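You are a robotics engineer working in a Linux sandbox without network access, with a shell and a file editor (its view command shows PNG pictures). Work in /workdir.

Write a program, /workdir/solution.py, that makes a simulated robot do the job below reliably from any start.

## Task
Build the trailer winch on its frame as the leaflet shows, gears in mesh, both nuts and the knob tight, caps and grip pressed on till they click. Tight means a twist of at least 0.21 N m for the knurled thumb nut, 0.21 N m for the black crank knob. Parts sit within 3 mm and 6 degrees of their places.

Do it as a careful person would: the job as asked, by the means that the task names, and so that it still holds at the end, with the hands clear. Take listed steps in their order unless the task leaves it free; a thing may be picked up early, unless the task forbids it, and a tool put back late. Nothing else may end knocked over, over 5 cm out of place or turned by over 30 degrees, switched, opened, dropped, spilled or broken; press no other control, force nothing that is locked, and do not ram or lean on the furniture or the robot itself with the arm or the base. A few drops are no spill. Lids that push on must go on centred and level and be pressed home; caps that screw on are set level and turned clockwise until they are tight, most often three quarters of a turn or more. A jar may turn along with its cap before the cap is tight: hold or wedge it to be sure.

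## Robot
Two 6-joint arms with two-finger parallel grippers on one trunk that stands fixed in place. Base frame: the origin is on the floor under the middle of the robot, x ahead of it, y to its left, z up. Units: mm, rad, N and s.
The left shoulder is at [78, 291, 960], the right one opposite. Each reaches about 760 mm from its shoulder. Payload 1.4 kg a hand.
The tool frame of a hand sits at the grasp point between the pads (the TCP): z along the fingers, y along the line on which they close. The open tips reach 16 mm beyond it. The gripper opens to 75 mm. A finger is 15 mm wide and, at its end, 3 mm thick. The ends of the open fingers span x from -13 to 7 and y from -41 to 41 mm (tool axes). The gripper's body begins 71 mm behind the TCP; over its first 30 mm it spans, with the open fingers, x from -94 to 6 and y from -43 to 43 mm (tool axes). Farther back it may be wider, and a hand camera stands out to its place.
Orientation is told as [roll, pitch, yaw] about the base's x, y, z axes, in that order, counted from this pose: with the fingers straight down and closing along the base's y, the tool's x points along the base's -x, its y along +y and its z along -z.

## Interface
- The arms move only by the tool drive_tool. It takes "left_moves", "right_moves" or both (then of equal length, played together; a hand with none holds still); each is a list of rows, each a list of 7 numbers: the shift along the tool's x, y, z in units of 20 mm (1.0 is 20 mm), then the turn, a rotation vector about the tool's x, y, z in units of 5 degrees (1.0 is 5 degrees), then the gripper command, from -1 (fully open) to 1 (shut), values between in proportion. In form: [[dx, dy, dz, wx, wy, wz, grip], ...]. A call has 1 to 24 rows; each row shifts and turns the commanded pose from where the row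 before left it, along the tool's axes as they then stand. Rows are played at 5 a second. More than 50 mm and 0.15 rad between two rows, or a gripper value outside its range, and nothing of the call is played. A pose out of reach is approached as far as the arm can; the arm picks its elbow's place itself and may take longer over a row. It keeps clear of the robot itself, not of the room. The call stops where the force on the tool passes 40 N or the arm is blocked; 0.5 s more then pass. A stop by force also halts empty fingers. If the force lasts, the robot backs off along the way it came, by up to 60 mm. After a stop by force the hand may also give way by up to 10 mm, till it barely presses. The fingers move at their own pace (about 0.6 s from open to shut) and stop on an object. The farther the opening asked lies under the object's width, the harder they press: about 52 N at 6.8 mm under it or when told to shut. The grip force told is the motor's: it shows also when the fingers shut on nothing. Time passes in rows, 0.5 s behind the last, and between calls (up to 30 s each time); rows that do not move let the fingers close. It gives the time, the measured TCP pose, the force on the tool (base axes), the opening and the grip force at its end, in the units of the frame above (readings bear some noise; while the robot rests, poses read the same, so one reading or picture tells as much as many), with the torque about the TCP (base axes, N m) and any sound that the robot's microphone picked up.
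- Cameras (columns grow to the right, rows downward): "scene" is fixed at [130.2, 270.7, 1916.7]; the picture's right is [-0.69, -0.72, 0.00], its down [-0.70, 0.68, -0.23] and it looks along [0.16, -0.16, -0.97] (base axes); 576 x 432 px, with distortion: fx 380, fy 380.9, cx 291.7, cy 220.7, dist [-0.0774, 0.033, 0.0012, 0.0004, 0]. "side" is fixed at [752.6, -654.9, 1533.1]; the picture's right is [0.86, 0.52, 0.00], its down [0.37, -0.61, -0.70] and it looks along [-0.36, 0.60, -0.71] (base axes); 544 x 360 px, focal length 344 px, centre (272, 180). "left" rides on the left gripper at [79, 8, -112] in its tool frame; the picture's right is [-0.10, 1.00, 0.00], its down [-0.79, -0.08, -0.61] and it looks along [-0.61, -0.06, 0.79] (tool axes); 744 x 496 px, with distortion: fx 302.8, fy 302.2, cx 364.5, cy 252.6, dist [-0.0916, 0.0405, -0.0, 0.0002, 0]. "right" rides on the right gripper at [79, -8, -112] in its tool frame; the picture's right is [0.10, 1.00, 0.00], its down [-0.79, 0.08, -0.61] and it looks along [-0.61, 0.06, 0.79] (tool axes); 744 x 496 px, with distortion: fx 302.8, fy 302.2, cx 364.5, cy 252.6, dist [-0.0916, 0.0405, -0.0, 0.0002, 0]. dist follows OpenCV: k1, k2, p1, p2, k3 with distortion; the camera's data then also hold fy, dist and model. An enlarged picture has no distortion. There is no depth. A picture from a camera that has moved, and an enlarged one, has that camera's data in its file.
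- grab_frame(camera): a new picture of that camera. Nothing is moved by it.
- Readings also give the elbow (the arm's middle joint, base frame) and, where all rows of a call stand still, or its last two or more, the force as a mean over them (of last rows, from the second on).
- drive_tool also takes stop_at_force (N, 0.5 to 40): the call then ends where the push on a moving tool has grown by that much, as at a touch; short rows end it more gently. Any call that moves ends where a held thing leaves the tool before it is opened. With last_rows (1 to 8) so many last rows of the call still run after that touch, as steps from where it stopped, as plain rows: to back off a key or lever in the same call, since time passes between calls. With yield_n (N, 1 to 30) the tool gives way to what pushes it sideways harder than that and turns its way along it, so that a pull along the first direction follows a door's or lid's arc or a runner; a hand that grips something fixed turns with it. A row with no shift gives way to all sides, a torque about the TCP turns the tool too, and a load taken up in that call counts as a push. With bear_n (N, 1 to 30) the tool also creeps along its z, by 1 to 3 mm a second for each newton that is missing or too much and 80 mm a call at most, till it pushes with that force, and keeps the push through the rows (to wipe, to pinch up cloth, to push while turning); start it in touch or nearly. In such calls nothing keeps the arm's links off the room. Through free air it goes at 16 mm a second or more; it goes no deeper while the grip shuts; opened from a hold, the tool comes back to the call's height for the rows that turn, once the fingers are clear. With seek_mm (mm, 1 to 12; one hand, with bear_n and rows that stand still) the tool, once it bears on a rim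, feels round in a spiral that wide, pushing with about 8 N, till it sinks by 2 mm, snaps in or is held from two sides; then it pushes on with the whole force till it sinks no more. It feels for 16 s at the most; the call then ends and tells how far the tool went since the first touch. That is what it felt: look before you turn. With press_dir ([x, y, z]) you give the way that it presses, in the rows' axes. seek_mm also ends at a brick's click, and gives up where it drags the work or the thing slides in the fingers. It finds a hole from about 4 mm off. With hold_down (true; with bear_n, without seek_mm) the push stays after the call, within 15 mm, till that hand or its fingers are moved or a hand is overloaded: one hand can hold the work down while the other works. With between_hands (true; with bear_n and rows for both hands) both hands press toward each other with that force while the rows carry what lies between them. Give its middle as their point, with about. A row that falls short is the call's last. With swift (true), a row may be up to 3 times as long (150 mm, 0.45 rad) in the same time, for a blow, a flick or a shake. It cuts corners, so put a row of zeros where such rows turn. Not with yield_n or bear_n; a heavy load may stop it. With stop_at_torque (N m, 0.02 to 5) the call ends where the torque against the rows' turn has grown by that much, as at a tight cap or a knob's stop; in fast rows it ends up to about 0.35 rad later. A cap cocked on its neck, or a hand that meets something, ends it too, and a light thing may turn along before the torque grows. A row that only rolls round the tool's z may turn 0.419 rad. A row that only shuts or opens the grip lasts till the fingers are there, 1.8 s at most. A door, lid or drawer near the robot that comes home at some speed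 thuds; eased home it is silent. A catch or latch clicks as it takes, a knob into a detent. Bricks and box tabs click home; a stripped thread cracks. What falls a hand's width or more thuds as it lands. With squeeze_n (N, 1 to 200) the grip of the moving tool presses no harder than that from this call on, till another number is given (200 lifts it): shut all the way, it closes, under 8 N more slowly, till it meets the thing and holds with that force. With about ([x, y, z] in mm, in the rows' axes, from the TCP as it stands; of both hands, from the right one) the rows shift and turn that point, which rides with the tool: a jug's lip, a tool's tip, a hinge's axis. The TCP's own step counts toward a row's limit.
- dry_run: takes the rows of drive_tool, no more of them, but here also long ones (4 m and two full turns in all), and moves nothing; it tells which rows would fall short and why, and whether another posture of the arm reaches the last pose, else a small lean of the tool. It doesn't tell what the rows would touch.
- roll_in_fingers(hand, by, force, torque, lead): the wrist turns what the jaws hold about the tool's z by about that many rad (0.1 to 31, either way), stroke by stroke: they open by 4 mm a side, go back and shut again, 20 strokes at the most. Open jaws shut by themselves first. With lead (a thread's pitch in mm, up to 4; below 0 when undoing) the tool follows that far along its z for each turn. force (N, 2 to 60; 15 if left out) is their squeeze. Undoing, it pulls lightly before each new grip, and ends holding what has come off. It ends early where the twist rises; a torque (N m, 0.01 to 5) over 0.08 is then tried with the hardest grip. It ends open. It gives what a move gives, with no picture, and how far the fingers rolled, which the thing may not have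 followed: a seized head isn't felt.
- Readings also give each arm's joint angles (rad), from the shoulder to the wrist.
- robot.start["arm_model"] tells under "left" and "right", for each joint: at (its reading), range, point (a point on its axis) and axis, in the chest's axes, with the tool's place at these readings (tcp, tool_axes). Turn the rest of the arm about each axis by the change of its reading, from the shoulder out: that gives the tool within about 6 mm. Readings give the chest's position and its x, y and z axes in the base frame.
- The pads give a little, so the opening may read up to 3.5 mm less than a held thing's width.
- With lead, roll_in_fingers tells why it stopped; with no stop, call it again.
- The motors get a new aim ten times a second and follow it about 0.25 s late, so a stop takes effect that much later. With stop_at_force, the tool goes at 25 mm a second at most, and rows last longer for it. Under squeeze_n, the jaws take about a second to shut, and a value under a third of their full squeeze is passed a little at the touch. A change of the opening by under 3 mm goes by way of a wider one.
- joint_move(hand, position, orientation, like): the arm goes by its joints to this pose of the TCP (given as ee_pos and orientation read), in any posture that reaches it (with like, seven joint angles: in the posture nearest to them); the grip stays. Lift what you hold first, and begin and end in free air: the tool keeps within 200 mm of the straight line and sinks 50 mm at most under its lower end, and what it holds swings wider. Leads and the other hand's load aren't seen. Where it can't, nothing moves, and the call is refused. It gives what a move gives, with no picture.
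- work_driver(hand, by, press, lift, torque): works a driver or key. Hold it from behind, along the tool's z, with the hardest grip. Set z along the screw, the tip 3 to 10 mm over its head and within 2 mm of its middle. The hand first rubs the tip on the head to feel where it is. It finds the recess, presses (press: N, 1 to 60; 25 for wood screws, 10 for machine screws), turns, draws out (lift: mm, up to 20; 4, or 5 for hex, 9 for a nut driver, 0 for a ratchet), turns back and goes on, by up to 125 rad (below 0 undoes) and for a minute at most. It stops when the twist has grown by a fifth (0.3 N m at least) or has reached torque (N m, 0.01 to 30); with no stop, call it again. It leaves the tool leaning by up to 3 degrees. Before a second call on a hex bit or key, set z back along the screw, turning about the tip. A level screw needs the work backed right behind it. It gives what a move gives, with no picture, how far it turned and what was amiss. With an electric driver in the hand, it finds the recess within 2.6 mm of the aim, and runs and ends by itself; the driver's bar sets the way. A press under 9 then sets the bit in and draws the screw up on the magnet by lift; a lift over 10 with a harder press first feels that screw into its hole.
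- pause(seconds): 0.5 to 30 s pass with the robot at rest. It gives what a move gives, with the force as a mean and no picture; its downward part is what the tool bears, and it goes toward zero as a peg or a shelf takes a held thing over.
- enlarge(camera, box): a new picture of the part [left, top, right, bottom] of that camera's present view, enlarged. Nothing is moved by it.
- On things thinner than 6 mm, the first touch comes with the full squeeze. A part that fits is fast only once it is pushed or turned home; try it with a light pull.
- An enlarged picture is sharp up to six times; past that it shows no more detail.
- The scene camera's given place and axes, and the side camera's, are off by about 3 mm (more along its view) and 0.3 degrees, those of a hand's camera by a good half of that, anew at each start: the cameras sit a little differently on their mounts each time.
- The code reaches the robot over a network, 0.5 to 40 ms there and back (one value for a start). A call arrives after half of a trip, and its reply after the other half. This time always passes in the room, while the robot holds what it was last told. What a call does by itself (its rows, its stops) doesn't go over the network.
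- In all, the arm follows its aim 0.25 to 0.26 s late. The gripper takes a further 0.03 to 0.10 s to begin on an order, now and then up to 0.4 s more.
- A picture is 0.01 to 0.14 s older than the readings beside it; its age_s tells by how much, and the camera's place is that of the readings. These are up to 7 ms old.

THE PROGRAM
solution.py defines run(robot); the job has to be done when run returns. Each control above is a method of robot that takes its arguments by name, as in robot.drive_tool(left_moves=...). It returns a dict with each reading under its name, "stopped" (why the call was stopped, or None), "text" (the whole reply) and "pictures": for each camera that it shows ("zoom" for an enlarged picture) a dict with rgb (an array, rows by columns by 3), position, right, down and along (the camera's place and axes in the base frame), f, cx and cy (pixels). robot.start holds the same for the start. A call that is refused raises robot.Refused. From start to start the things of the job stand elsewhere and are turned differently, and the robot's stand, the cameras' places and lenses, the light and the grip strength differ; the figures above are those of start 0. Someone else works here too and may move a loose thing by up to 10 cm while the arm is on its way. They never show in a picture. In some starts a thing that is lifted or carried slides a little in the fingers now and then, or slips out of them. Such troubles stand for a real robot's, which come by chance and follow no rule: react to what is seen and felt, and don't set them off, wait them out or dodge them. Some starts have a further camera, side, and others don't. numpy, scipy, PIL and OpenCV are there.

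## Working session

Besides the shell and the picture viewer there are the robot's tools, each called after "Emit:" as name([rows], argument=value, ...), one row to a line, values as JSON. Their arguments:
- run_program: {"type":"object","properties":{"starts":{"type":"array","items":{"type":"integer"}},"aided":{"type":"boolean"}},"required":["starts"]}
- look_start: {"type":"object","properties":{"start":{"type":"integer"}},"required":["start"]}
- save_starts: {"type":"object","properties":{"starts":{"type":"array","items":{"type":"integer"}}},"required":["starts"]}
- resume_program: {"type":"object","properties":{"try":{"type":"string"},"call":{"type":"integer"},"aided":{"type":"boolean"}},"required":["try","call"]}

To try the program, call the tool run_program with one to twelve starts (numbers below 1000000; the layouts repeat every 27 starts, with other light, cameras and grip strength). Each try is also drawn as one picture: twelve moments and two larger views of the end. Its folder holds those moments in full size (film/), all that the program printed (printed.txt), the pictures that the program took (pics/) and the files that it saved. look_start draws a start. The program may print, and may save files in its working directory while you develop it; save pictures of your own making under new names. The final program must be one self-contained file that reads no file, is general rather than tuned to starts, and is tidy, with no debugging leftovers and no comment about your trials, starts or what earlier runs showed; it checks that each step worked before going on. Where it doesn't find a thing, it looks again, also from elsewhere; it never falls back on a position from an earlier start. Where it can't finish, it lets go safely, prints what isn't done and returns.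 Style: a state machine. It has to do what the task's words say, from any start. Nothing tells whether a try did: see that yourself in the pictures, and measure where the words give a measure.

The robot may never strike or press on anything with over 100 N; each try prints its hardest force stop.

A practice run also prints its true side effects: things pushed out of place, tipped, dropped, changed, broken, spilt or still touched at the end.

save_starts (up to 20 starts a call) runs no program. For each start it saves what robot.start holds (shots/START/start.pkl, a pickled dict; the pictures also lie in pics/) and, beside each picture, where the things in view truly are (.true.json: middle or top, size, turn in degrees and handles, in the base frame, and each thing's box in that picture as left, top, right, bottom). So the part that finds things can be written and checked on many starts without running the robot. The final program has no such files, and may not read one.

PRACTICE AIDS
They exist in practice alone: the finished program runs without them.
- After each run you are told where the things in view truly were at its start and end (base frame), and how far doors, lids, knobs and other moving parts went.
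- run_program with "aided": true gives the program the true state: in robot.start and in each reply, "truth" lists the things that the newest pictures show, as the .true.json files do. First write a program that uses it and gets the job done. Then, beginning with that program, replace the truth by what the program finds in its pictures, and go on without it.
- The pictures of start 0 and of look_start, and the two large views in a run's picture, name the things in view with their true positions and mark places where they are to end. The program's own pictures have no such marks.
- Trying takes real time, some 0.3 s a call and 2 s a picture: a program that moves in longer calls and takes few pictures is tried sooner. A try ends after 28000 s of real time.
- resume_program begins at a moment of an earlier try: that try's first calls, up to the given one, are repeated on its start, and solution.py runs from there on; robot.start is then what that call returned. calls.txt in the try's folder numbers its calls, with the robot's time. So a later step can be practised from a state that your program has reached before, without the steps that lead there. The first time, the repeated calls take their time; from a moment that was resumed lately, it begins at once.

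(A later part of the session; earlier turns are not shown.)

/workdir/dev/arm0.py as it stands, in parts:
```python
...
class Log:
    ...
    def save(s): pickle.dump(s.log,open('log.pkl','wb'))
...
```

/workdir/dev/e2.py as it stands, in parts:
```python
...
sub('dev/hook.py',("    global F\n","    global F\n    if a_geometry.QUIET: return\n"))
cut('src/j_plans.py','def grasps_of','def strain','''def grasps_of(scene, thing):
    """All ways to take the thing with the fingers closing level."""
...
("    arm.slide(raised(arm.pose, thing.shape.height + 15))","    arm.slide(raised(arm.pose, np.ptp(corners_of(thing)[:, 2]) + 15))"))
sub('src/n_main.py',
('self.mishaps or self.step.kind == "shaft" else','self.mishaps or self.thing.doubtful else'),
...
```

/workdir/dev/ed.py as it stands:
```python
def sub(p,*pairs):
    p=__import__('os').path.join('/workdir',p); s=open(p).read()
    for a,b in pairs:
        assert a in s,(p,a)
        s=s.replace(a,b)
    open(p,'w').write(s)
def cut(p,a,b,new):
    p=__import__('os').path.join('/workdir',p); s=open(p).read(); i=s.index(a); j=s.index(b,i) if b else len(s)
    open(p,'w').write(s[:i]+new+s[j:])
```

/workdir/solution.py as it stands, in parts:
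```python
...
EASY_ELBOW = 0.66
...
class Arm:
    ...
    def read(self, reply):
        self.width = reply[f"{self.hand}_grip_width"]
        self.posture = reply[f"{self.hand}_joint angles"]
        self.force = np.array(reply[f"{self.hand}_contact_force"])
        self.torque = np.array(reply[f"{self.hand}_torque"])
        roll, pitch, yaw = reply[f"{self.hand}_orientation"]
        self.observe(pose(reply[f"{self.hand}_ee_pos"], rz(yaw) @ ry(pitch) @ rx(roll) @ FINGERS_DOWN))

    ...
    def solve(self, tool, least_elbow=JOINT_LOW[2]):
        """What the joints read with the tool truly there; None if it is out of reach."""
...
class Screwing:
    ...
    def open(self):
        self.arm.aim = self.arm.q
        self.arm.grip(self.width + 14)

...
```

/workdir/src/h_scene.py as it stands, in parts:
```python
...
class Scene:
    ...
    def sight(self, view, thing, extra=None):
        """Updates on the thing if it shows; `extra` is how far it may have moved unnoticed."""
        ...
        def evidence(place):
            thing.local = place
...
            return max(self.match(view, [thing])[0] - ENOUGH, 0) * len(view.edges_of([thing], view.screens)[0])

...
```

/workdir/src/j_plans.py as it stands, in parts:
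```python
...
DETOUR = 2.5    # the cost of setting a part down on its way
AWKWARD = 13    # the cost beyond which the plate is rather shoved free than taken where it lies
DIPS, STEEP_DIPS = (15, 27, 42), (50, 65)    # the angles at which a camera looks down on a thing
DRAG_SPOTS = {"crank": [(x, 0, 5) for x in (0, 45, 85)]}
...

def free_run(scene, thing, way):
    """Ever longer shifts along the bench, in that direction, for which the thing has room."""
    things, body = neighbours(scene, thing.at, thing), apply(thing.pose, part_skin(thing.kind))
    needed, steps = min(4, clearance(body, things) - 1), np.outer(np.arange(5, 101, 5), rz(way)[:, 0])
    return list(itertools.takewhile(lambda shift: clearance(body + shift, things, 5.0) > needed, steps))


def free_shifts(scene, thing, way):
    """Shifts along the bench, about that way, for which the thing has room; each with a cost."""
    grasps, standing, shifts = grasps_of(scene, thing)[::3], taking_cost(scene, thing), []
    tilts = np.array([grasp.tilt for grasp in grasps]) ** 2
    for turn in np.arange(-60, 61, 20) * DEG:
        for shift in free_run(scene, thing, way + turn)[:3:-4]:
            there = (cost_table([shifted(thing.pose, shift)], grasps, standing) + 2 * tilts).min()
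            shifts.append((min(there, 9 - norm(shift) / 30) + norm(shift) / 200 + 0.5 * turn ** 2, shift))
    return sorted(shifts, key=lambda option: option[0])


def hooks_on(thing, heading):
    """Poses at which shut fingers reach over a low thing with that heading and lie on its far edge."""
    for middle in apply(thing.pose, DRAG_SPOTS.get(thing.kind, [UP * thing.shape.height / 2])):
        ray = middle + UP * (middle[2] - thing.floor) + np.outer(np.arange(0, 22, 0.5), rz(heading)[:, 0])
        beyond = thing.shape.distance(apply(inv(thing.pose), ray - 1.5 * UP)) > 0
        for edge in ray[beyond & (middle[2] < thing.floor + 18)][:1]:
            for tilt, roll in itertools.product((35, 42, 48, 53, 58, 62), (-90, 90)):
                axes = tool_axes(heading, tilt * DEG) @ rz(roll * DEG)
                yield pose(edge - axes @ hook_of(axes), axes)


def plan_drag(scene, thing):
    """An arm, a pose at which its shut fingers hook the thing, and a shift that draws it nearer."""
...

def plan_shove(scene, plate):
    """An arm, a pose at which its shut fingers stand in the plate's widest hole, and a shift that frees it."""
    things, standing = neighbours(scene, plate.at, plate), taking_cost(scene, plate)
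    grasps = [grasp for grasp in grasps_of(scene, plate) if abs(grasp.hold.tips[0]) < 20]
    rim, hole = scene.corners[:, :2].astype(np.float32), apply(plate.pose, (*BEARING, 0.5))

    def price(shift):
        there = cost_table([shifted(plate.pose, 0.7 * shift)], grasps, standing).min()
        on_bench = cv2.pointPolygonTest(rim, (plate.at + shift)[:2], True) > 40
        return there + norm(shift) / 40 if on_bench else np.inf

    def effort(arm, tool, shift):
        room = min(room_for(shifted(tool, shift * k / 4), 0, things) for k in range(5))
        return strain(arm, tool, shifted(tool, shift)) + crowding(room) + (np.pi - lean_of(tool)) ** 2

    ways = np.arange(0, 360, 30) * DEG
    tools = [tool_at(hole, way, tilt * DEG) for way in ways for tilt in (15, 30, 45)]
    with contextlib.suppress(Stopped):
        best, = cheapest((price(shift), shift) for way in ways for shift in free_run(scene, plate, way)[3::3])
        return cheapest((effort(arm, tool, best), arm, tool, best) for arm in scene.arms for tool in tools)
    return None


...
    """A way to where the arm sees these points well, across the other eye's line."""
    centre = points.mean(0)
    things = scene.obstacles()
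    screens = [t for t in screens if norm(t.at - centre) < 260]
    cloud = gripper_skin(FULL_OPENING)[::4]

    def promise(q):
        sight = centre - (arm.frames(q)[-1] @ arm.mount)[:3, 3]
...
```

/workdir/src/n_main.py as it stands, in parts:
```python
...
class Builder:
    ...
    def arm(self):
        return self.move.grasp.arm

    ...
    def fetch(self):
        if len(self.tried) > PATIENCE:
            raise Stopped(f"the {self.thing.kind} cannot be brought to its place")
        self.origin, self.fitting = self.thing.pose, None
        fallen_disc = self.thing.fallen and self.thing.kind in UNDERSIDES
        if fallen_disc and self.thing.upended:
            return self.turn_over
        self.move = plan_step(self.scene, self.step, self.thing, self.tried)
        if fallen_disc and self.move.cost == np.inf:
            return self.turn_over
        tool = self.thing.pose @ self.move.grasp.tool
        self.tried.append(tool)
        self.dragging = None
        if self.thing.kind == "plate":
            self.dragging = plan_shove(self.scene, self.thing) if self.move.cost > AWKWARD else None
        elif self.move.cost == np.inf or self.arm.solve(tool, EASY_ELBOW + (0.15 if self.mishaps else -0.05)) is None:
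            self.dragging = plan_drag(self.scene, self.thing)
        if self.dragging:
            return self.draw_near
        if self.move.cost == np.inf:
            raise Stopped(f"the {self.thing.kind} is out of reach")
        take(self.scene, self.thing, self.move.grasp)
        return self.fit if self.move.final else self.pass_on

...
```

```bash
cd /workdir; grep -E "^\[(215|216|258|259) " runs/051_start2009/notes.txt | grep fit | cut -c1-150; grep -n "def find_rest" -A24 src/h_scene.py
```

```text
[215 376]    fit ['plate'] 342 sup 0.66 odd 8.0 [ 0.03 -7.41  9.12  8.81 -6.45 -4.63] 
[215 376]    fit ['plate'] 342 sup 0.66 odd 8.0 [ 0.03 -7.41  9.12  8.81 -6.45 -4.63] 
[216 376]    fit ['plate'] 528 sup 0.61 odd 7.4 [-0.09 -7.45  7.52 10.79 -4.37 -2.89] 
[216 376]    fit ['plate'] 528 sup 0.58 odd 8.6 [  0.05  -8.99  12.59   6.51 -11.19  -8.22] wide
[258 490]    fit ['plate'] 343 sup 0.63 odd 8.2 [ 0.22 -7.17  9.01  8.32 -6.91 -5.06] 
[258 490]    fit ['plate'] 343 sup 0.63 odd 8.2 [ 0.22 -7.17  9.01  8.32 -6.91 -5.06] 
[259 490]    fit ['plate'] 517 sup 0.56 odd 14.3 [  0.14  -8.7   12.89   6.23 -11.13  -8.49] 
[259 490]    fit ['plate'] 517 sup 0.61 odd 4.6 [-0.02 -7.18  7.59 10.72 -4.43 -3.01] wide
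246:    def find_rest(self, arm, thing):
247-        """Finds which way up, which way round and on what a loose thing lies."""
248-        view = self.picture(arm, thing.middle + np.vstack([np.eye(3), -np.eye(3)]) * (thing.shape.size / 2 + 10))
249-        if thing.kind == "plate":
250-            rests, play = leanings_of(thing, self.viewpoint), (3, 6, 0.09)
251-        else:
252-            rests, play = rests_of(thing), (2.5,)
253-
254-        def evidence(place):
255-            thing.local = place
256-            self.tracker.enter(thing, standing_doubt(thing, *play) + spread(0, 0, 0, 0, 0, 2 / thing.shape.size))
257-            return max(self.match(view, [thing])[0] - ENOUGH, 0) * len(view.edges_of([thing], view.screens)[0])
258-
259-        places = [thing.pose, *rests]
260-        with quiet(): table = [(round(evidence(p)), round(lean_of(p) / DEG), round(bearing(p[:, 2]) / DEG)) for p in places]  # DEV
261-        note("  RESTS", thing.kind, sorted({t[1:]: t for t in sorted(table)}.values())[:-6:-1], "first", table[0])  # DEV
262-        places = [places[np.argmax([t[0] for t in table])]]  # DEV
263-        evidence(max(places, key=evidence))
264-
265-    def look_at(self, arm, thing, extra=None, any_turn=False):
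266-        view = self.picture(arm, corners_of(thing))
267-        if any_turn:
268-            self.find_turn(view, thing)
269-        support = self.sight(view, thing, extra)
270-        show(self.aimed(view), [thing])  # DEV
```

```bash
cd /workdir/dev && python3 - <<'E'
from ed import *
sub('src/h_scene.py',('''        evidence(max(places, key=evidence))
''','''        evidence(max(places, key=evidence))
        self.sight(view, thing)
'''))
sub('src/n_main.py',('''        self.dragging = None
        if self.thing.kind == "plate":
            self.dragging = plan_shove(self.scene, self.thing) if self.move.cost > AWKWARD else None
        elif self.move.cost == np.inf or self.arm.solve(tool, EASY_ELBOW + (0.15 if self.mishaps else -0.05)) is None:
            self.dragging = plan_drag(self.scene, self.thing)
        if self.dragging:
            return self.draw_near
''','''        if self.move.cost == np.inf or self.arm.solve(tool, EASY_ELBOW + (0.15 if self.mishaps else -0.05)) is None:
            self.dragging = plan_drag(self.scene, self.thing)
            if self.dragging:
                return self.draw_near
'''))
cut('src/j_plans.py','def plan_shove(','def vantage(','')
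cut('src/j_plans.py','AWKWARD =','DIPS, STEEP','')
old=open('/workdir/dev/src_048/j_plans.py').read()
cut('src/j_plans.py','def free_run(','def hooks_on(',old[old.index('def free_shifts('):old.index('def hooks_on(')])
E
python3 build.py; diff solution_048.py ../solution.py; (timeout 170 python3 fake.py 0 | tail -n 3)
```

```text
3236 lines; longest 118 ; unused: [] ; leftovers: []
twice set()
1420a1421,1431
> def leanings_of(plate, eye):
>     """Poses in which the plate may lie across other things, all much alike from that eye."""
>     mark = np.array(MARKS["plate"][0])
>     sight = apply(plate.pose, mark) - eye
>     for height, slope, roll, turn in itertools.product(range(6, 120, 18), range(-24, 25, 12), (-26, 0, 26), (0, 180)):
>         axes = rz(yaw_of(plate.pose) + turn * DEG) @ ry(slope * DEG) @ rx(roll * DEG)
>         place = pose(eye + sight * (BENCH_Z + height - eye[2]) / sight[2] - axes @ mark, axes)
>         if Thing("plate", place).floor > BENCH_Z - 18:
>             yield place
> 
> 
1445c1456
<         self.leaflet = self.corners = None
---
>         self.leaflet = self.corners = self.viewpoint = None
1490,1491c1501,1506
<     def floor_for(self, kind):
<         return self.corners + UP * FOOT_HEIGHTS.get(kind, 0)
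---
>     def standing(self, view, kind, free, astray):
>         """What may be upright things of that kind. A plate that has gone astray may lie aslant on anything."""
>         if kind != "plate" or not astray:
>             return find(view, kind, free, self.corners + UP * FOOT_HEIGHTS.get(kind, 0))
>         return [(2 * merit, plate) for height in range(0, 121, 15)
>                 for merit, plate in find(view, kind, beside(view, [self.leaflet]), self.corners + UP * height)]
1495a1511
>         self.viewpoint = view.camera[:3, 3]
1505c1521
<             for new in likeliest(find(view, kind, free, self.floor_for(kind)), wanted):
---
>             for new in likeliest(self.standing(view, kind, free, kind == sought), wanted):
1526c1542
<         found = (find(view, kind, bench, self.floor_for(kind))
---
>         found = (self.standing(view, kind, bench, True)
1621c1637
<         """Finds which way up and which way round a loose thing lies."""
---
>         """Finds which way up, which way round and on what a loose thing lies."""
1622a1639,1642
>         if thing.kind == "plate":
>             rests, play = leanings_of(thing, self.viewpoint), (3, 6, 0.09)
>         else:
>             rests, play = rests_of(thing), (2.5,)
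1626c1646
<             self.tracker.enter(thing, standing_doubt(thing, 2.5) + spread(0, 0, 0, 0, 0, 2 / thing.shape.size))
---
>             self.tracker.enter(thing, standing_doubt(thing, *play) + spread(0, 0, 0, 0, 0, 2 / thing.shape.size))
1629c1649
<         places = [thing.pose, *rests_of(thing)]
---
>         places = [thing.pose, *rests]
1630a1651
>         self.sight(view, thing)
1826a1848,1850
> SQUEEZE = 30
> 
> 
1833a1858,1859
>     cost: float = 0.0
>     squeeze: float = SQUEEZE
1837c1863
<     "washer": [Hold((0, 0, -4.5), 32)],
---
>     "washer": [Hold((0, 0, -4.5), 32), Hold((0, 0, -1.2), 32, cost=6)],
1845c1871,1872
<     "plate": [Hold((0, 0, -5), 48, range(0, 360, 180))],
---
>     "plate": [Hold((x, 0, z), 48, range(0, 360, 180), cost=cost + abs(x) ** 0.5, squeeze=SQUEEZE + abs(x))
>               for z, cost in ((-5, 0), (-1.2, 5)) for x in range(-60, 61, 15)],
1849c1876
<     "crank": [Hold((58, 0, 2), 23, range(0, 360, 180)), Hold((*CRANK_PIN, 20), 10, makeshift=True)],
---
>     "crank": [Hold((58, 0, 2), 23, range(0, 360, 180)), Hold((*CRANK_PIN, 20), 10, makeshift=True, cost=0.7)],
1858a1886
> DIPS, STEEP_DIPS = (15, 27, 42), (50, 65)    # the angles at which a camera looks down on a thing
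1943a1972,1973
>     if tips < BENCH_Z - 2.8:
>         return 0.0
2043c2073
<         return effort + crowding(room) + 0.7 * grasp.hold.makeshift
---
>         return effort + crowding(room) + grasp.hold.cost
2085c2115
<     if thing.fallen or not thing.carrier and thing.kind not in FOOT_HEIGHTS:
---
>     if thing.fallen or not thing.carrier and (thing.kind not in FOOT_HEIGHTS or move.cost == np.inf):
2202c2232
< def vantage(scene, arm, points, screens, keep_off, other_eye=None):
---
> def vantage(scene, arm, points, screens, keep_off, dips, other_eye=None):
2225c2255
<             np.arange(-75, 76, 15) * DEG, np.array([15, 27, 42]) * DEG,
---
>             np.arange(-75, 76, 15) * DEG, np.array(dips) * DEG,
2298c2328
< LEVERS = {"pawl": Lever("pawl", PAWL_YAW, 4.5 * DEG, HOLDS["pawl"][1]),
---
> LEVERS = {"pawl": Lever("pawl", PAWL_YAW, 3.2 * DEG, HOLDS["pawl"][1]),
2339d2368
< SQUEEZE = 30
2386c2415
<     arm.grip(0, SQUEEZE)
---
>     arm.grip(0, grasp.hold.squeeze)
2553c2582
<         path = vantage(scene, self.helper, points, screens, keep_off, (mouth @ arm.mount)[:3, 3])
---
>         path = vantage(scene, self.helper, points, screens, keep_off, DIPS, (mouth @ arm.mount)[:3, 3])
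3054,3055c3083,3085
<         arm.follow(vantage(scene, arm, points[::len(points) // 25 + 1], screens, partner_balls(arm)) or [arm.q])
<         if thing.kind in FALLS and not thing.carrier:
---
>         dips = STEEP_DIPS if thing.kind == "plate" else DIPS
>         arm.follow(vantage(scene, arm, points[::len(points) // 25 + 1], screens, partner_balls(arm), dips) or [arm.q])
>         if thing.kind in (*FALLS, "plate") and not thing.carrier:
The grip is in place.
The winch is built.
0 left [] sim 747.1999999999989 pics 188 cpu 136.7804353237152
```

```bash
cd /workdir && cp solution.py dev/solution_052.py && rm -rf dev/src_052 && cp -r src dev/src_052 && python3 -c "import solution" && ls runs | grep ^048 | sed 's/.*start//' | awk '{printf "%d ",$1%27}'
```

```text
1 2 3 4 6 9 11 12 19 21 24 25 
```

Emit:
run_program(starts=[4050,4052,4055,4058,4062,4064,4067,4070,4073,4075])

```text
start 4050: the program ran to its end; ended at 2169 s after 1259 calls; force stops 0; side effects: none; picture: runs/052_start4050/film.png
truly, at the start (base frame, mm): nylon thrust washer middle [337.0, 473.0, 760.0], turned -88.0 degrees; nylon thrust washer middle [338.0, 417.0, 760.0], turned -88.0 degrees; geared strap drum middle [599.0, 124.0, 765.0], turned -6.0 degrees; drum cheek middle [596.0, 284.0, 746.0], turned -173.0 degrees; pinion shaft middle [559.0, -45.0, 809.0], turned -128.0 degrees; ratchet ring middle [322.0, 553.0, 745.0], turned -22.0 degrees; red pawl middle [623.0, -127.0, 745.0], turned 139.0 degrees; spacer tube middle [362.0, 0.0, 775.0], turned -31.0 degrees; spacer tube middle [400.0, -257.0, 775.0], turned 161.0 degrees; upper side plate middle [442.0, 514.0, 756.0], turned -78.0 degrees; bronze bush middle [365.0, 255.0, 746.0], turned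 122.0 degrees; winch crank middle [493.0, -199.0, 765.0], turned -69.0 degrees; knurled thumb nut middle [433.0, -45.0, 747.0], turned -30.0 degrees; knurled thumb nut middle [636.0, 4.0, 747.0], turned 112.0 degrees; black crank knob middle [553.0, -373.0, 748.0], turned 40.0 degrees; yellow pawl cap middle [442.0, -303.0, 746.0], turned -103.0 degrees
truly, at the end (base frame, mm): nylon thrust washer middle [470.0, 190.0, 831.0], turned 153.0 degrees; nylon thrust washer middle [470.0, 190.0, 765.0], turned 167.0 degrees; geared strap drum middle [470.0, 190.0, 792.0], turned -23.0 degrees; drum cheek middle [470.0, 190.0, 824.0], turned 176.0 degrees; pinion shaft middle [470.0, 127.0, 813.0], turned -37.0 degrees; ratchet ring middle [470.0, 127.0, 780.0], turned -161.0 degrees; red pawl middle [450.0, 101.0, 780.0], turned -88.0 degrees; spacer tube middle [470.0, 265.0, 799.0], turned 60.0 degrees; spacer tube middle [470.0, 55.0, 799.0], turned -169.0 degrees; upper side plate middle [469.0, 160.0, 836.0], turned -90.0 degrees; bronze bush middle [469.0, 127.0, 841.0], turned -180.0 degrees; winch crank middle [469.0, 69.0, 882.0], turned -91.0 degrees; knurled thumb nut middle [470.0, 55.0, 845.0], turned -54.0 degrees; knurled thumb nut middle [470.0, 265.0, 845.0], turned 134.0 degrees; black crank knob middle [469.0, 126.0, 876.0], turned -10.0 degrees; yellow pawl cap middle [450.0, 88.0, 791.0], turned 77.0 degrees
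The washer is in place.
The drum is in place.
Setback: the cheek is not in sight.
The cheek is in place.
The washer is in place.
The shaft is in place.
The ring is in place.
The pawl stands 4 degrees off the frame's line.
The pawl is in place.
The yellow cap is in place.
The tube is in place.
The tube is in place.
The plate is in place.
The bush is in place.
The nut resists with 0.52 N m.
The nut is in place.
The nut resists with 0.53 N m.
The nut is in place.
The blue cap is in place.
The crank is in place.
The knob resists with 0.32 N m.
The knob resists with 0.54 N m.
The knob is in place.
The crank stands 0 degrees off the frame's line.
The grip is in place.
The winch is built.

start 4052: the program ran to its end; ended at 2182 s after 1312 calls; force stops 0; side effects: none; picture: runs/052_start4052/film.png
truly, at the start (base frame, mm): nylon thrust washer middle [319.0, 336.0, 760.0], turned -114.0 degrees; nylon thrust washer middle [297.0, 285.0, 760.0], turned -114.0 degrees; geared strap drum middle [299.0, 80.0, 765.0], turned -43.0 degrees; drum cheek middle [602.0, 244.0, 746.0], turned 99.0 degrees; pinion shaft middle [488.0, -184.0, 809.0], turned -80.0 degrees; ratchet ring middle [269.0, 429.0, 745.0], turned 118.0 degrees; red pawl middle [576.0, -211.0, 745.0], turned -48.0 degrees; spacer tube middle [429.0, -391.0, 775.0], turned -121.0 degrees; spacer tube middle [615.0, -331.0, 775.0], turned 117.0 degrees; upper side plate middle [417.0, 343.0, 756.0], turned -103.0 degrees; bronze bush middle [361.0, 545.0, 746.0], turned 120.0 degrees; winch crank middle [376.0, -228.0, 765.0], turned -68.0 degrees; knurled thumb nut middle [529.0, -78.0, 747.0], turned -178.0 degrees; knurled thumb nut middle [441.0, -340.0, 747.0], turned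 -167.0 degrees; black crank knob middle [546.0, -370.0, 748.0], turned 76.0 degrees; yellow pawl cap middle [573.0, -481.0, 746.0], turned -137.0 degrees
truly, at the end (base frame, mm): nylon thrust washer middle [420.0, 40.0, 831.0], turned 174.0 degrees; nylon thrust washer middle [420.0, 40.0, 765.0], turned -140.0 degrees; geared strap drum middle [420.0, 40.0, 792.0], turned -27.0 degrees; drum cheek middle [420.0, 40.0, 824.0], turned 72.0 degrees; pinion shaft middle [420.0, -23.0, 813.0], turned 23.0 degrees; ratchet ring middle [420.0, -23.0, 780.0], turned -41.0 degrees; red pawl middle [400.0, -49.0, 780.0], turned -88.0 degrees; spacer tube middle [420.0, -95.0, 799.0], turned -106.0 degrees; spacer tube middle [420.0, 115.0, 799.0], turned 160.0 degrees; upper side plate middle [420.0, 10.0, 836.0], turned -90.0 degrees; bronze bush middle [420.0, -23.0, 841.0], turned 22.0 degrees; winch crank middle [420.0, -82.0, 882.0], turned -90.0 degrees; knurled thumb nut middle [420.0, 115.0, 845.0], turned 125.0 degrees; knurled thumb nut middle [420.0, -95.0, 845.0], turned -176.0 degrees; black crank knob middle [420.0, -24.0, 876.0], turned 51.0 degrees; yellow pawl cap middle [400.0, -62.0, 791.0], turned 49.0 degrees
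The washer is in place.
The drum is in place.
The cheek is in place.
The washer is in place.
The shaft is in place.
The ring is in place.
The pawl stands 2 degrees off the frame's line.
The pawl is in place.
Setback: the yellow cap has slipped out.
The yellow cap is in place.
The tube is in place.
The tube is in place.
The plate is in place.
The bush is in place.
The nut resists with 0.56 N m.
The nut is in place.
The nut resists with 0.59 N m.
The nut is in place.
The blue cap is in place.
The crank is in place.
The knob resists with 0.46 N m.
The knob resists with 0.50 N m.
The knob is in place.
The crank stands 1 degrees off the frame's line.
The grip is in place.
The winch is built.

start 4055: the program ran to its end; ended at 2098 s after 1202 calls; force stops 0; side effects: none; picture: runs/052_start4055/film.png
truly, at the start (base frame, mm): nylon thrust washer middle [346.0, 351.0, 760.0], turned -116.0 degrees; nylon thrust washer middle [322.0, 300.0, 760.0], turned -116.0 degrees; geared strap drum middle [583.0, 273.0, 765.0], turned 116.0 degrees; drum cheek middle [553.0, 553.0, 746.0], turned -3.0 degrees; pinion shaft middle [523.0, -36.0, 809.0], turned -98.0 degrees; ratchet ring middle [498.0, 673.0, 745.0], turned 131.0 degrees; red pawl middle [516.0, -172.0, 745.0], turned -81.0 degrees; spacer tube middle [604.0, 162.0, 775.0], turned 114.0 degrees; spacer tube middle [722.0, -247.0, 775.0], turned 19.0 degrees; upper side plate middle [438.0, 469.0, 756.0], turned -98.0 degrees; bronze bush middle [526.0, 424.0, 746.0], turned -4.0 degrees; winch crank middle [411.0, -102.0, 765.0], turned -36.0 degrees; knurled thumb nut middle [361.0, 199.0, 747.0], turned -54.0 degrees; knurled thumb nut middle [401.0, -219.0, 747.0], turned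 -163.0 degrees; black crank knob middle [604.0, -258.0, 748.0], turned 91.0 degrees; yellow pawl cap middle [643.0, -136.0, 746.0], turned 85.0 degrees
truly, at the end (base frame, mm): nylon thrust washer middle [470.0, 190.0, 831.0], turned -159.0 degrees; nylon thrust washer middle [470.0, 190.0, 765.0], turned 171.0 degrees; geared strap drum middle [470.0, 190.0, 792.0], turned 125.0 degrees; drum cheek middle [470.0, 190.0, 824.0], turned -44.0 degrees; pinion shaft middle [470.0, 127.0, 813.0], turned -158.0 degrees; ratchet ring middle [470.0, 127.0, 780.0], turned 21.0 degrees; red pawl middle [449.0, 101.0, 780.0], turned -86.0 degrees; spacer tube middle [470.0, 265.0, 799.0], turned 143.0 degrees; spacer tube middle [470.0, 55.0, 799.0], turned 64.0 degrees; upper side plate middle [470.0, 160.0, 836.0], turned -90.0 degrees; bronze bush middle [470.0, 126.0, 841.0], turned -45.0 degrees; winch crank middle [471.0, 68.0, 882.0], turned -90.0 degrees; knurled thumb nut middle [470.0, 265.0, 845.0], turned -16.0 degrees; knurled thumb nut middle [470.0, 55.0, 845.0], turned -170.0 degrees; black crank knob middle [470.0, 125.0, 876.0], turned 140.0 degrees; yellow pawl cap middle [450.0, 88.0, 792.0], turned 115.0 degrees
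The washer is in place.
The drum is in place.
The cheek is in place.
The washer is in place.
The shaft is in place.
The ring is in place.
The pawl stands 4 degrees off the frame's line.
The pawl is in place.
The yellow cap is in place.
The tube is in place.
The tube is in place.
The plate is in place.
Setback: the bush is not in sight.
The bush is in place.
The nut resists with 0.63 N m.
The nut is in place.
The nut resists with 0.54 N m.
The nut is in place.
The blue cap is in place.
The crank is in place.
The knob resists with 0.59 N m.
The knob is in place.
The crank stands 0 degrees off the frame's line.
The grip is in place.
The winch is built.

start 4058: the program ran to its end; ended at 2195 s after 1268 calls; force stops 0; side effects: none; picture: runs/052_start4058/film.png
truly, at the start (base frame, mm): nylon thrust washer middle [337.0, 396.0, 760.0], turned -110.0 degrees; nylon thrust washer middle [318.0, 343.0, 760.0], turned -110.0 degrees; geared strap drum middle [563.0, 404.0, 765.0], turned 114.0 degrees; drum cheek middle [680.0, 554.0, 746.0], turned -59.0 degrees; pinion shaft middle [430.0, -81.0, 809.0], turned -104.0 degrees; ratchet ring middle [329.0, 655.0, 745.0], turned -20.0 degrees; red pawl middle [558.0, 17.0, 745.0], turned -81.0 degrees; spacer tube middle [470.0, -176.0, 775.0], turned 97.0 degrees; spacer tube middle [370.0, 48.0, 775.0], turned -105.0 degrees; upper side plate middle [424.0, 470.0, 756.0], turned -83.0 degrees; bronze bush middle [326.0, 499.0, 746.0], turned -93.0 degrees; winch crank middle [627.0, 33.0, 765.0], turned -85.0 degrees; knurled thumb nut middle [608.0, 209.0, 747.0], turned -91.0 degrees; knurled thumb nut middle [335.0, 153.0, 747.0], turned 49.0 degrees; black crank knob middle [395.0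, -280.0, 748.0], turned -78.0 degrees; yellow pawl cap middle [588.0, -286.0, 746.0], turned 11.0 degrees
truly, at the end (base frame, mm): nylon thrust washer middle [470.0, 190.0, 831.0], turned -153.0 degrees; nylon thrust washer middle [470.0, 190.0, 765.0], turned -155.0 degrees; geared strap drum middle [470.0, 190.0, 792.0], turned 93.0 degrees; drum cheek middle [470.0, 190.0, 824.0], turned -106.0 degrees; pinion shaft middle [470.0, 126.0, 813.0], turned -35.0 degrees; ratchet ring middle [470.0, 127.0, 780.0], turned -154.0 degrees; red pawl middle [450.0, 101.0, 780.0], turned -88.0 degrees; spacer tube middle [470.0, 55.0, 799.0], turned 128.0 degrees; spacer tube middle [470.0, 265.0, 799.0], turned -75.0 degrees; upper side plate middle [470.0, 159.0, 836.0], turned -90.0 degrees; bronze bush middle [470.0, 126.0, 841.0], turned -135.0 degrees; winch crank middle [469.0, 68.0, 882.0], turned -90.0 degrees; knurled thumb nut middle [470.0, 265.0, 845.0], turned -83.0 degrees; knurled thumb nut middle [470.0, 55.0, 845.0], turned -64.0 degrees; black crank knob middle [470.0, 125.0, 876.0], turned -100.0 degrees; yellow pawl cap middle [450.0, 88.0, 791.0], turned 57.0 degrees
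The washer is in place.
The drum is in place.
The cheek is in place.
The washer is in place.
The shaft is in place.
The ring is in place.
The pawl stands 4 degrees off the frame's line.
The pawl is in place.
The yellow cap is in place.
The tube is in place.
The tube is in place.
The plate is in place.
The bush is in place.
The nut resists with 0.51 N m.
The nut is in place.
The nut resists with 0.54 N m.
The nut is in place.
The blue cap is in place.
Setback: the crank has slipped out.
The crank is in place.
The knob resists with 0.73 N m.
The knob is in place.
The crank stands 1 degrees off the frame's line.
The grip is in place.
The winch is built.

start 4062: the program ran to its end; ended at 2350 s after 1349 calls; force stops 0; side effects: none; picture: runs/052_start4062/film.png
truly, at the start (base frame, mm): nylon thrust washer middle [371.0, 404.0, 760.0], turned -83.0 degrees; nylon thrust washer middle [379.0, 348.0, 760.0], turned -83.0 degrees; geared strap drum middle [390.0, 695.0, 765.0], turned -2.0 degrees; drum cheek middle [656.0, 499.0, 746.0], turned 2.0 degrees; pinion shaft middle [562.0, 9.0, 809.0], turned -99.0 degrees; ratchet ring middle [660.0, 626.0, 745.0], turned -169.0 degrees; red pawl middle [595.0, -100.0, 745.0], turned -76.0 degrees; spacer tube middle [609.0, -277.0, 775.0], turned 177.0 degrees; spacer tube middle [499.0, -183.0, 775.0], turned -35.0 degrees; upper side plate middle [471.0, 488.0, 756.0], turned -91.0 degrees; bronze bush middle [376.0, 265.0, 746.0], turned 4.0 degrees; winch crank middle [624.0, 211.0, 765.0], turned 95.0 degrees; knurled thumb nut middle [432.0, -14.0, 747.0], turned -117.0 degrees; knurled thumb nut middle [675.0, 73.0, 747.0], turned 113.0 degrees; black crank knob middle [543.0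, -307.0, 748.0], turned -25.0 degrees; yellow pawl cap middle [466.0, -143.0, 746.0], turned 18.0 degrees
truly, at the end (base frame, mm): nylon thrust washer middle [520.0, 240.0, 831.0], turned -156.0 degrees; nylon thrust washer middle [520.0, 240.0, 765.0], turned -82.0 degrees; geared strap drum middle [520.0, 240.0, 792.0], turned -52.0 degrees; drum cheek middle [520.0, 240.0, 824.0], turned -15.0 degrees; pinion shaft middle [520.0, 177.0, 813.0], turned -96.0 degrees; ratchet ring middle [520.0, 177.0, 780.0], turned 84.0 degrees; red pawl middle [500.0, 151.0, 780.0], turned -88.0 degrees; spacer tube middle [520.0, 105.0, 799.0], turned -139.0 degrees; spacer tube middle [520.0, 315.0, 799.0], turned 14.0 degrees; upper side plate middle [520.0, 210.0, 836.0], turned -90.0 degrees; bronze bush middle [520.0, 176.0, 841.0], turned -22.0 degrees; winch crank middle [519.0, 118.0, 882.0], turned -91.0 degrees; knurled thumb nut middle [520.0, 105.0, 845.0], turned -125.0 degrees; knurled thumb nut middle [520.0, 315.0, 845.0], turned 55.0 degrees; black crank knob middle [520.0, 176.0, 876.0], turned 53.0 degrees; yellow pawl cap middle [500.0, 138.0, 791.0], turned 47.0 degrees
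The washer is in place.
The drum is in place.
The cheek is in place.
The washer is in place.
The shaft is in place.
The ring is in place.
The pawl stands 4 degrees off the frame's line.
The pawl is in place.
The yellow cap is in place.
The tube is in place.
The tube is in place.
The plate is in place.
The bush is in place.
The nut resists with 0.56 N m.
The nut is in place.
The nut resists with 0.53 N m.
The nut is in place.
The blue cap is in place.
The crank is in place.
The knob resists with 0.33 N m.
The knob resists with 0.54 N m.
The knob is in place.
The crank stands 1 degrees off the frame's line.
The grip is in place.
The winch is built.

start 4064: the program ran to its end; ended at 2334 s after 1324 calls; force stops 0; side effects: none; picture: runs/052_start4064/film.png
truly, at the start (base frame, mm): nylon thrust washer middle [388.0, 433.0, 760.0], turned -100.0 degrees; nylon thrust washer middle [379.0, 378.0, 760.0], turned -100.0 degrees; geared strap drum middle [619.0, 370.0, 765.0], turned -162.0 degrees; drum cheek middle [605.0, 619.0, 746.0], turned 122.0 degrees; pinion shaft middle [602.0, -65.0, 809.0], turned -58.0 degrees; ratchet ring middle [727.0, 489.0, 745.0], turned -158.0 degrees; red pawl middle [413.0, -64.0, 745.0], turned -41.0 degrees; spacer tube middle [678.0, -250.0, 775.0], turned 125.0 degrees; spacer tube middle [456.0, -190.0, 775.0], turned -4.0 degrees; upper side plate middle [478.0, 409.0, 756.0], turned -91.0 degrees; bronze bush middle [366.0, 236.0, 746.0], turned -93.0 degrees; winch crank middle [644.0, 126.0, 765.0], turned -122.0 degrees; knurled thumb nut middle [557.0, -189.0, 747.0], turned -41.0 degrees; knurled thumb nut middle [563.0, -132.0, 747.0], turned 76.0 degrees; black crank knob middle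 [538.0, -388.0, 748.0], turned -162.0 degrees; yellow pawl cap middle [482.0, -130.0, 746.0], turned -39.0 degrees
truly, at the end (base frame, mm): nylon thrust washer middle [520.0, 140.0, 831.0], turned -174.0 degrees; nylon thrust washer middle [520.0, 140.0, 765.0], turned 171.0 degrees; geared strap drum middle [520.0, 140.0, 792.0], turned -175.0 degrees; drum cheek middle [520.0, 140.0, 824.0], turned 76.0 degrees; pinion shaft middle [520.0, 77.0, 813.0], turned -39.0 degrees; ratchet ring middle [520.0, 77.0, 780.0], turned 139.0 degrees; red pawl middle [500.0, 51.0, 780.0], turned -89.0 degrees; spacer tube middle [520.0, 5.0, 799.0], turned 155.0 degrees; spacer tube middle [520.0, 215.0, 799.0], turned 40.0 degrees; upper side plate middle [520.0, 110.0, 836.0], turned -90.0 degrees; bronze bush middle [520.0, 77.0, 841.0], turned -111.0 degrees; winch crank middle [520.0, 19.0, 882.0], turned -91.0 degrees; knurled thumb nut middle [520.0, 5.0, 845.0], turned -47.0 degrees; knurled thumb nut middle [520.0, 215.0, 845.0], turned 51.0 degrees; black crank knob middle [520.0, 76.0, 876.0], turned -135.0 degrees; yellow pawl cap middle [500.0, 38.0, 791.0], turned 22.0 degrees
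The washer is in place.
The drum is in place.
Setback: the cheek has slipped out.
The cheek is in place.
The washer is in place.
The shaft is in place.
The ring is in place.
The pawl stands 3 degrees off the frame's line.
The pawl is in place.
The yellow cap is in place.
The tube is in place.
The tube is in place.
The plate is in place.
The bush is in place.
The nut resists with 0.61 N m.
The nut is in place.
The nut resists with 0.51 N m.
The nut is in place.
The blue cap is in place.
The crank is in place.
The knob resists with 0.12 N m.
The knob resists with 0.60 N m.
The knob is in place.
The crank stands 0 degrees off the frame's line.
The grip is in place.
The winch is built.

start 4067: the program ran to its end; ended at 2200 s after 1222 calls; force stops 0; side effects: none; picture: runs/052_start4067/film.png
truly, at the start (base frame, mm): nylon thrust washer middle [284.0, 277.0, 760.0], turned -75.0 degrees; nylon thrust washer middle [299.0, 223.0, 760.0], turned -75.0 degrees; geared strap drum middle [647.0, 316.0, 765.0], turned -8.0 degrees; drum cheek middle [357.0, 498.0, 746.0], turned -95.0 degrees; pinion shaft middle [551.0, -132.0, 809.0], turned -111.0 degrees; ratchet ring middle [519.0, 480.0, 745.0], turned -77.0 degrees; red pawl middle [455.0, -483.0, 745.0], turned 0.0 degrees; spacer tube middle [284.0, -126.0, 775.0], turned -151.0 degrees; spacer tube middle [269.0, -387.0, 775.0], turned 106.0 degrees; upper side plate middle [380.0, 310.0, 756.0], turned -92.0 degrees; bronze bush middle [594.0, 141.0, 746.0], turned -45.0 degrees; winch crank middle [612.0, -416.0, 765.0], turned -63.0 degrees; knurled thumb nut middle [339.0, -403.0, 747.0], turned -79.0 degrees; knurled thumb nut middle [373.0, -175.0, 747.0], turned -6.0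 degrees; black crank knob middle [386.0, -281.0, 748.0], turned 45.0 degrees; yellow pawl cap middle [432.0, -379.0, 746.0], turned 141.0 degrees
truly, at the end (base frame, mm): nylon thrust washer middle [420.0, 40.0, 831.0], turned -30.0 degrees; nylon thrust washer middle [420.0, 40.0, 765.0], turned -122.0 degrees; geared strap drum middle [420.0, 40.0, 792.0], turned -11.0 degrees; drum cheek middle [420.0, 40.0, 824.0], turned -154.0 degrees; pinion shaft middle [420.0, -23.0, 813.0], turned -155.0 degrees; ratchet ring middle [420.0, -22.0, 780.0], turned -156.0 degrees; red pawl middle [400.0, -49.0, 780.0], turned -89.0 degrees; spacer tube middle [420.0, 115.0, 799.0], turned -121.0 degrees; spacer tube middle [420.0, -95.0, 799.0], turned -170.0 degrees; upper side plate middle [420.0, 10.0, 836.0], turned -90.0 degrees; bronze bush middle [420.0, -23.0, 841.0], turned -68.0 degrees; winch crank middle [420.0, -81.0, 882.0], turned -90.0 degrees; knurled thumb nut middle [420.0, -95.0, 845.0], turned -71.0 degrees; knurled thumb nut middle [420.0, 115.0, 845.0], turned -31.0 degrees; black crank knob middle [420.0, -24.0, 876.0], turned -45.0 degrees; yellow pawl cap middle [400.0, -62.0, 791.0], turned 97.0 degrees
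The washer is in place.
The drum is in place.
The cheek is in place.
The washer is in place.
The shaft is in place.
The ring is in place.
The pawl stands 3 degrees off the frame's line.
The pawl is in place.
The yellow cap is in place.
The tube is in place.
The tube is in place.
The plate is in place.
The bush is in place.
The nut resists with 0.58 N m.
The nut is in place.
The nut resists with 0.55 N m.
The nut is in place.
Setback: the blue cap is not in sight.
The blue cap is in place.
The crank is in place.
The knob resists with 0.37 N m.
The knob resists with 0.51 N m.
The knob is in place.
The crank stands 1 degrees off the frame's line.
The grip is in place.
The winch is built.

start 4070: the program ran to its end; ended at 2062 s after 1176 calls; force stops 0; side effects: none; picture: runs/052_start4070/film.png
truly, at the start (base frame, mm): nylon thrust washer middle [347.0, 302.0, 760.0], turned -92.0 degrees; nylon thrust washer middle [345.0, 246.0, 760.0], turned -92.0 degrees; geared strap drum middle [563.0, 278.0, 765.0], turned -106.0 degrees; drum cheek middle [543.0, 437.0, 746.0], turned 131.0 degrees; pinion shaft middle [602.0, -114.0, 809.0], turned -101.0 degrees; ratchet ring middle [328.0, 459.0, 745.0], turned -5.0 degrees; red pawl middle [592.0, -328.0, 745.0], turned 10.0 degrees; spacer tube middle [555.0, -215.0, 775.0], turned 126.0 degrees; spacer tube middle [639.0, -176.0, 775.0], turned -27.0 degrees; upper side plate middle [435.0, 365.0, 756.0], turned -90.0 degrees; bronze bush middle [433.0, 520.0, 746.0], turned -174.0 degrees; winch crank middle [385.0, -178.0, 765.0], turned 55.0 degrees; knurled thumb nut middle [322.0, -292.0, 747.0], turned -88.0 degrees; knurled thumb nut middle [591.0, 12.0, 747.0], turned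 -97.0 degrees; black crank knob middle [348.0, 33.0, 748.0], turned 132.0 degrees; yellow pawl cap middle [317.0, -350.0, 746.0], turned -158.0 degrees
truly, at the end (base frame, mm): nylon thrust washer middle [470.0, 90.0, 831.0], turned -165.0 degrees; nylon thrust washer middle [470.0, 90.0, 765.0], turned -106.0 degrees; geared strap drum middle [470.0, 90.0, 792.0], turned -122.0 degrees; drum cheek middle [470.0, 90.0, 824.0], turned 90.0 degrees; pinion shaft middle [470.0, 27.0, 813.0], turned -35.0 degrees; ratchet ring middle [470.0, 27.0, 780.0], turned -94.0 degrees; red pawl middle [449.0, 1.0, 780.0], turned -87.0 degrees; spacer tube middle [470.0, -45.0, 799.0], turned 140.0 degrees; spacer tube middle [470.0, 165.0, 799.0], turned 17.0 degrees; upper side plate middle [470.0, 60.0, 836.0], turned -90.0 degrees; bronze bush middle [470.0, 26.0, 841.0], turned 135.0 degrees; winch crank middle [470.0, -32.0, 882.0], turned -90.0 degrees; knurled thumb nut middle [470.0, -45.0, 845.0], turned 159.0 degrees; knurled thumb nut middle [470.0, 165.0, 845.0], turned -149.0 degrees; black crank knob middle [470.0, 25.0, 876.0], turned 109.0 degrees; yellow pawl cap middle [450.0, -12.0, 791.0], turned 158.0 degrees
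The washer is in place.
The drum is in place.
The cheek is in place.
The washer is in place.
The shaft is in place.
The ring is in place.
The pawl stands 4 degrees off the frame's line.
The pawl is in place.
The yellow cap is in place.
The tube is in place.
The tube is in place.
The plate is in place.
The bush is in place.
The nut resists with 0.56 N m.
The nut is in place.
The nut resists with 0.51 N m.
The nut is in place.
The blue cap is in place.
The crank is in place.
The knob resists with 0.29 N m.
The knob resists with 0.63 N m.
The knob is in place.
The crank stands 0 degrees off the frame's line.
The grip is in place.
The winch is built.

start 4073: the program ran to its end; ended at 2166 s after 1234 calls; force stops 0; side effects: none; picture: runs/052_start4073/film.png
truly, at the start (base frame, mm): nylon thrust washer middle [406.0, 337.0, 760.0], turned -87.0 degrees; nylon thrust washer middle [409.0, 281.0, 760.0], turned -87.0 degrees; geared strap drum middle [403.0, 151.0, 765.0], turned -92.0 degrees; drum cheek middle [480.0, 576.0, 746.0], turned 77.0 degrees; pinion shaft middle [522.0, -145.0, 809.0], turned -108.0 degrees; ratchet ring middle [626.0, 90.0, 745.0], turned -62.0 degrees; red pawl middle [705.0, -236.0, 745.0], turned -132.0 degrees; spacer tube middle [710.0, -305.0, 775.0], turned 76.0 degrees; spacer tube middle [691.0, 142.0, 775.0], turned -47.0 degrees; upper side plate middle [525.0, 367.0, 756.0], turned -62.0 degrees; bronze bush middle [690.0, 400.0, 746.0], turned -80.0 degrees; winch crank middle [661.0, -107.0, 765.0], turned -58.0 degrees; knurled thumb nut middle [358.0, 15.0, 747.0], turned 78.0 degrees; knurled thumb nut middle [364.0, -98.0, 747.0], turned -180.0 degrees; black crank knob middle [418.0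, 61.0, 748.0], turned 169.0 degrees; yellow pawl cap middle [412.0, -107.0, 746.0], turned 116.0 degrees
truly, at the end (base frame, mm): nylon thrust washer middle [520.0, 90.0, 831.0], turned 138.0 degrees; nylon thrust washer middle [520.0, 90.0, 765.0], turned -43.0 degrees; geared strap drum middle [520.0, 90.0, 792.0], turned -83.0 degrees; drum cheek middle [520.0, 90.0, 824.0], turned 19.0 degrees; pinion shaft middle [520.0, 26.0, 813.0], turned -154.0 degrees; ratchet ring middle [520.0, 27.0, 780.0], turned -34.0 degrees; red pawl middle [500.0, 1.0, 780.0], turned -91.0 degrees; spacer tube middle [520.0, -45.0, 799.0], turned 104.0 degrees; spacer tube middle [520.0, 165.0, 799.0], turned -33.0 degrees; upper side plate middle [520.0, 59.0, 836.0], turned -90.0 degrees; bronze bush middle [520.0, 26.0, 841.0], turned -135.0 degrees; winch crank middle [520.0, -32.0, 882.0], turned -90.0 degrees; knurled thumb nut middle [520.0, 165.0, 845.0], turned 174.0 degrees; knurled thumb nut middle [520.0, -45.0, 845.0], turned 157.0 degrees; black crank knob middle [520.0, 25.0, 876.0], turned 140.0 degrees; yellow pawl cap middle [500.0, -12.0, 791.0], turned 87.0 degrees
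The washer is in place.
The drum is in place.
The cheek is in place.
The washer is in place.
The shaft is in place.
The ring is in place.
Setback: out of reach.
The pawl stands 0 degrees off the frame's line.
The pawl is in place.
The yellow cap is in place.
The tube is in place.
The tube is in place.
The plate is in place.
The bush is in place.
The nut resists with 0.54 N m.
The nut is in place.
The nut resists with 0.63 N m.
The nut is in place.
The blue cap is in place.
The crank is in place.
The knob resists with 0.25 N m.
The knob resists with 0.65 N m.
The knob is in place.
The crank stands 0 degrees off the frame's line.
The grip is in place.
The winch is built.

start 4075: the program ran to its end; ended at 2197 s after 1251 calls; force stops 0; side effects: none; picture: runs/052_start4075/film.png
truly, at the start (base frame, mm): nylon thrust washer middle [356.0, 368.0, 760.0], turned -98.0 degrees; nylon thrust washer middle [348.0, 313.0, 760.0], turned -98.0 degrees; geared strap drum middle [347.0, 189.0, 765.0], turned 6.0 degrees; drum cheek middle [728.0, 442.0, 746.0], turned 45.0 degrees; pinion shaft middle [503.0, -84.0, 809.0], turned -66.0 degrees; ratchet ring middle [616.0, 238.0, 745.0], turned 88.0 degrees; red pawl middle [377.0, 30.0, 745.0], turned 86.0 degrees; spacer tube middle [405.0, -186.0, 775.0], turned -22.0 degrees; spacer tube middle [681.0, 43.0, 775.0], turned 142.0 degrees; upper side plate middle [461.0, 460.0, 756.0], turned -91.0 degrees; bronze bush middle [318.0, 492.0, 746.0], turned -150.0 degrees; winch crank middle [591.0, -217.0, 765.0], turned -91.0 degrees; knurled thumb nut middle [397.0, -92.0, 747.0], turned -42.0 degrees; knurled thumb nut middle [376.0, -304.0, 747.0], turned 39.0 degrees; black crank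 knob middle [305.0, -159.0, 748.0], turned -163.0 degrees; yellow pawl cap middle [329.0, 93.0, 746.0], turned 170.0 degrees
truly, at the end (base frame, mm): nylon thrust washer middle [470.0, 140.0, 831.0], turned -171.0 degrees; nylon thrust washer middle [470.0, 140.0, 765.0], turned 142.0 degrees; geared strap drum middle [470.0, 140.0, 792.0], turned 2.0 degrees; drum cheek middle [470.0, 140.0, 824.0], turned 16.0 degrees; pinion shaft middle [470.0, 77.0, 813.0], turned -98.0 degrees; ratchet ring middle [470.0, 77.0, 780.0], turned 18.0 degrees; red pawl middle [451.0, 51.0, 780.0], turned -92.0 degrees; spacer tube middle [470.0, 5.0, 799.0], turned 8.0 degrees; spacer tube middle [470.0, 215.0, 799.0], turned 56.0 degrees; upper side plate middle [469.0, 110.0, 836.0], turned -90.0 degrees; bronze bush middle [469.0, 77.0, 841.0], turned 158.0 degrees; winch crank middle [469.0, 19.0, 882.0], turned -90.0 degrees; knurled thumb nut middle [470.0, 215.0, 845.0], turned -52.0 degrees; knurled thumb nut middle [470.0, 5.0, 845.0], turned 150.0 degrees; black crank knob middle [469.0, 76.0, 876.0], turned -104.0 degrees; yellow pawl cap middle [450.0, 38.0, 791.0], turned 80.0 degrees
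The washer is in place.
The drum is in place.
The cheek is in place.
The washer is in place.
The shaft is in place.
The ring is in place.
The pawl stands 1 degrees off the frame's line.
The pawl is in place.
The yellow cap is in place.
Setback: the tube has slipped out.
The tube is in place.
The tube is in place.
The plate is in place.
The bush is in place.
The nut resists with 0.53 N m.
The nut is in place.
The nut resists with 0.55 N m.
The nut is in place.
The blue cap is in place.
The crank is in place.
The knob resists with 0.55 N m.
The knob is in place.
The crank stands 0 degrees off the frame's line.
The grip is in place.
The winch is built.
```

```bash
cd /workdir && cmp solution.py runs/052_start4075/solution.py && echo same; grep -nE "open\(|pickle|DEV|note\(|imwrite|sys\.path|^import|^from" solution.py; ls runs/052_start4050/film | tr '\n' ' '; python3 - <<'E'
from PIL import Image
import glob
D=sorted(glob.glob('runs/052_*'))
print(Image.open(D[0]+'/film.png').size)
W=Image.new('RGB',(5*400,2*267))
for i,d in enumerate(D):
    J=sorted(glob.glob(d+'/pics/*.png'),key=lambda f:int(f.split('/')[-1].split('_')[0]))
    if J: W.paste(Image.open(J[-1]).convert('RGB').resize((400,267)),(i%5*400,i//5*267))
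W.save('view/n004.png')
E
```

```text
same
2:import contextlib
3:import functools
4:import itertools
5:from dataclasses import dataclass
7:import cv2
8:import numpy as np
9:from scipy.linalg import block_diag
10:from scipy.spatial import ConvexHull
11:from scipy.spatial.distance import cdist
12:from scipy.spatial.transform import Rotation
2903:    def open(self):
2921:        self.open()
2950:        self.open()
00_0s.png 01_86s.png 02_143s.png 03_211s.png 04_331s.png 05_508s.png 06_788s.png 07_972s.png 08_1206s.png 09_1490s.png 10_1836s.png 11_2169s.png (1280, 1000)
```

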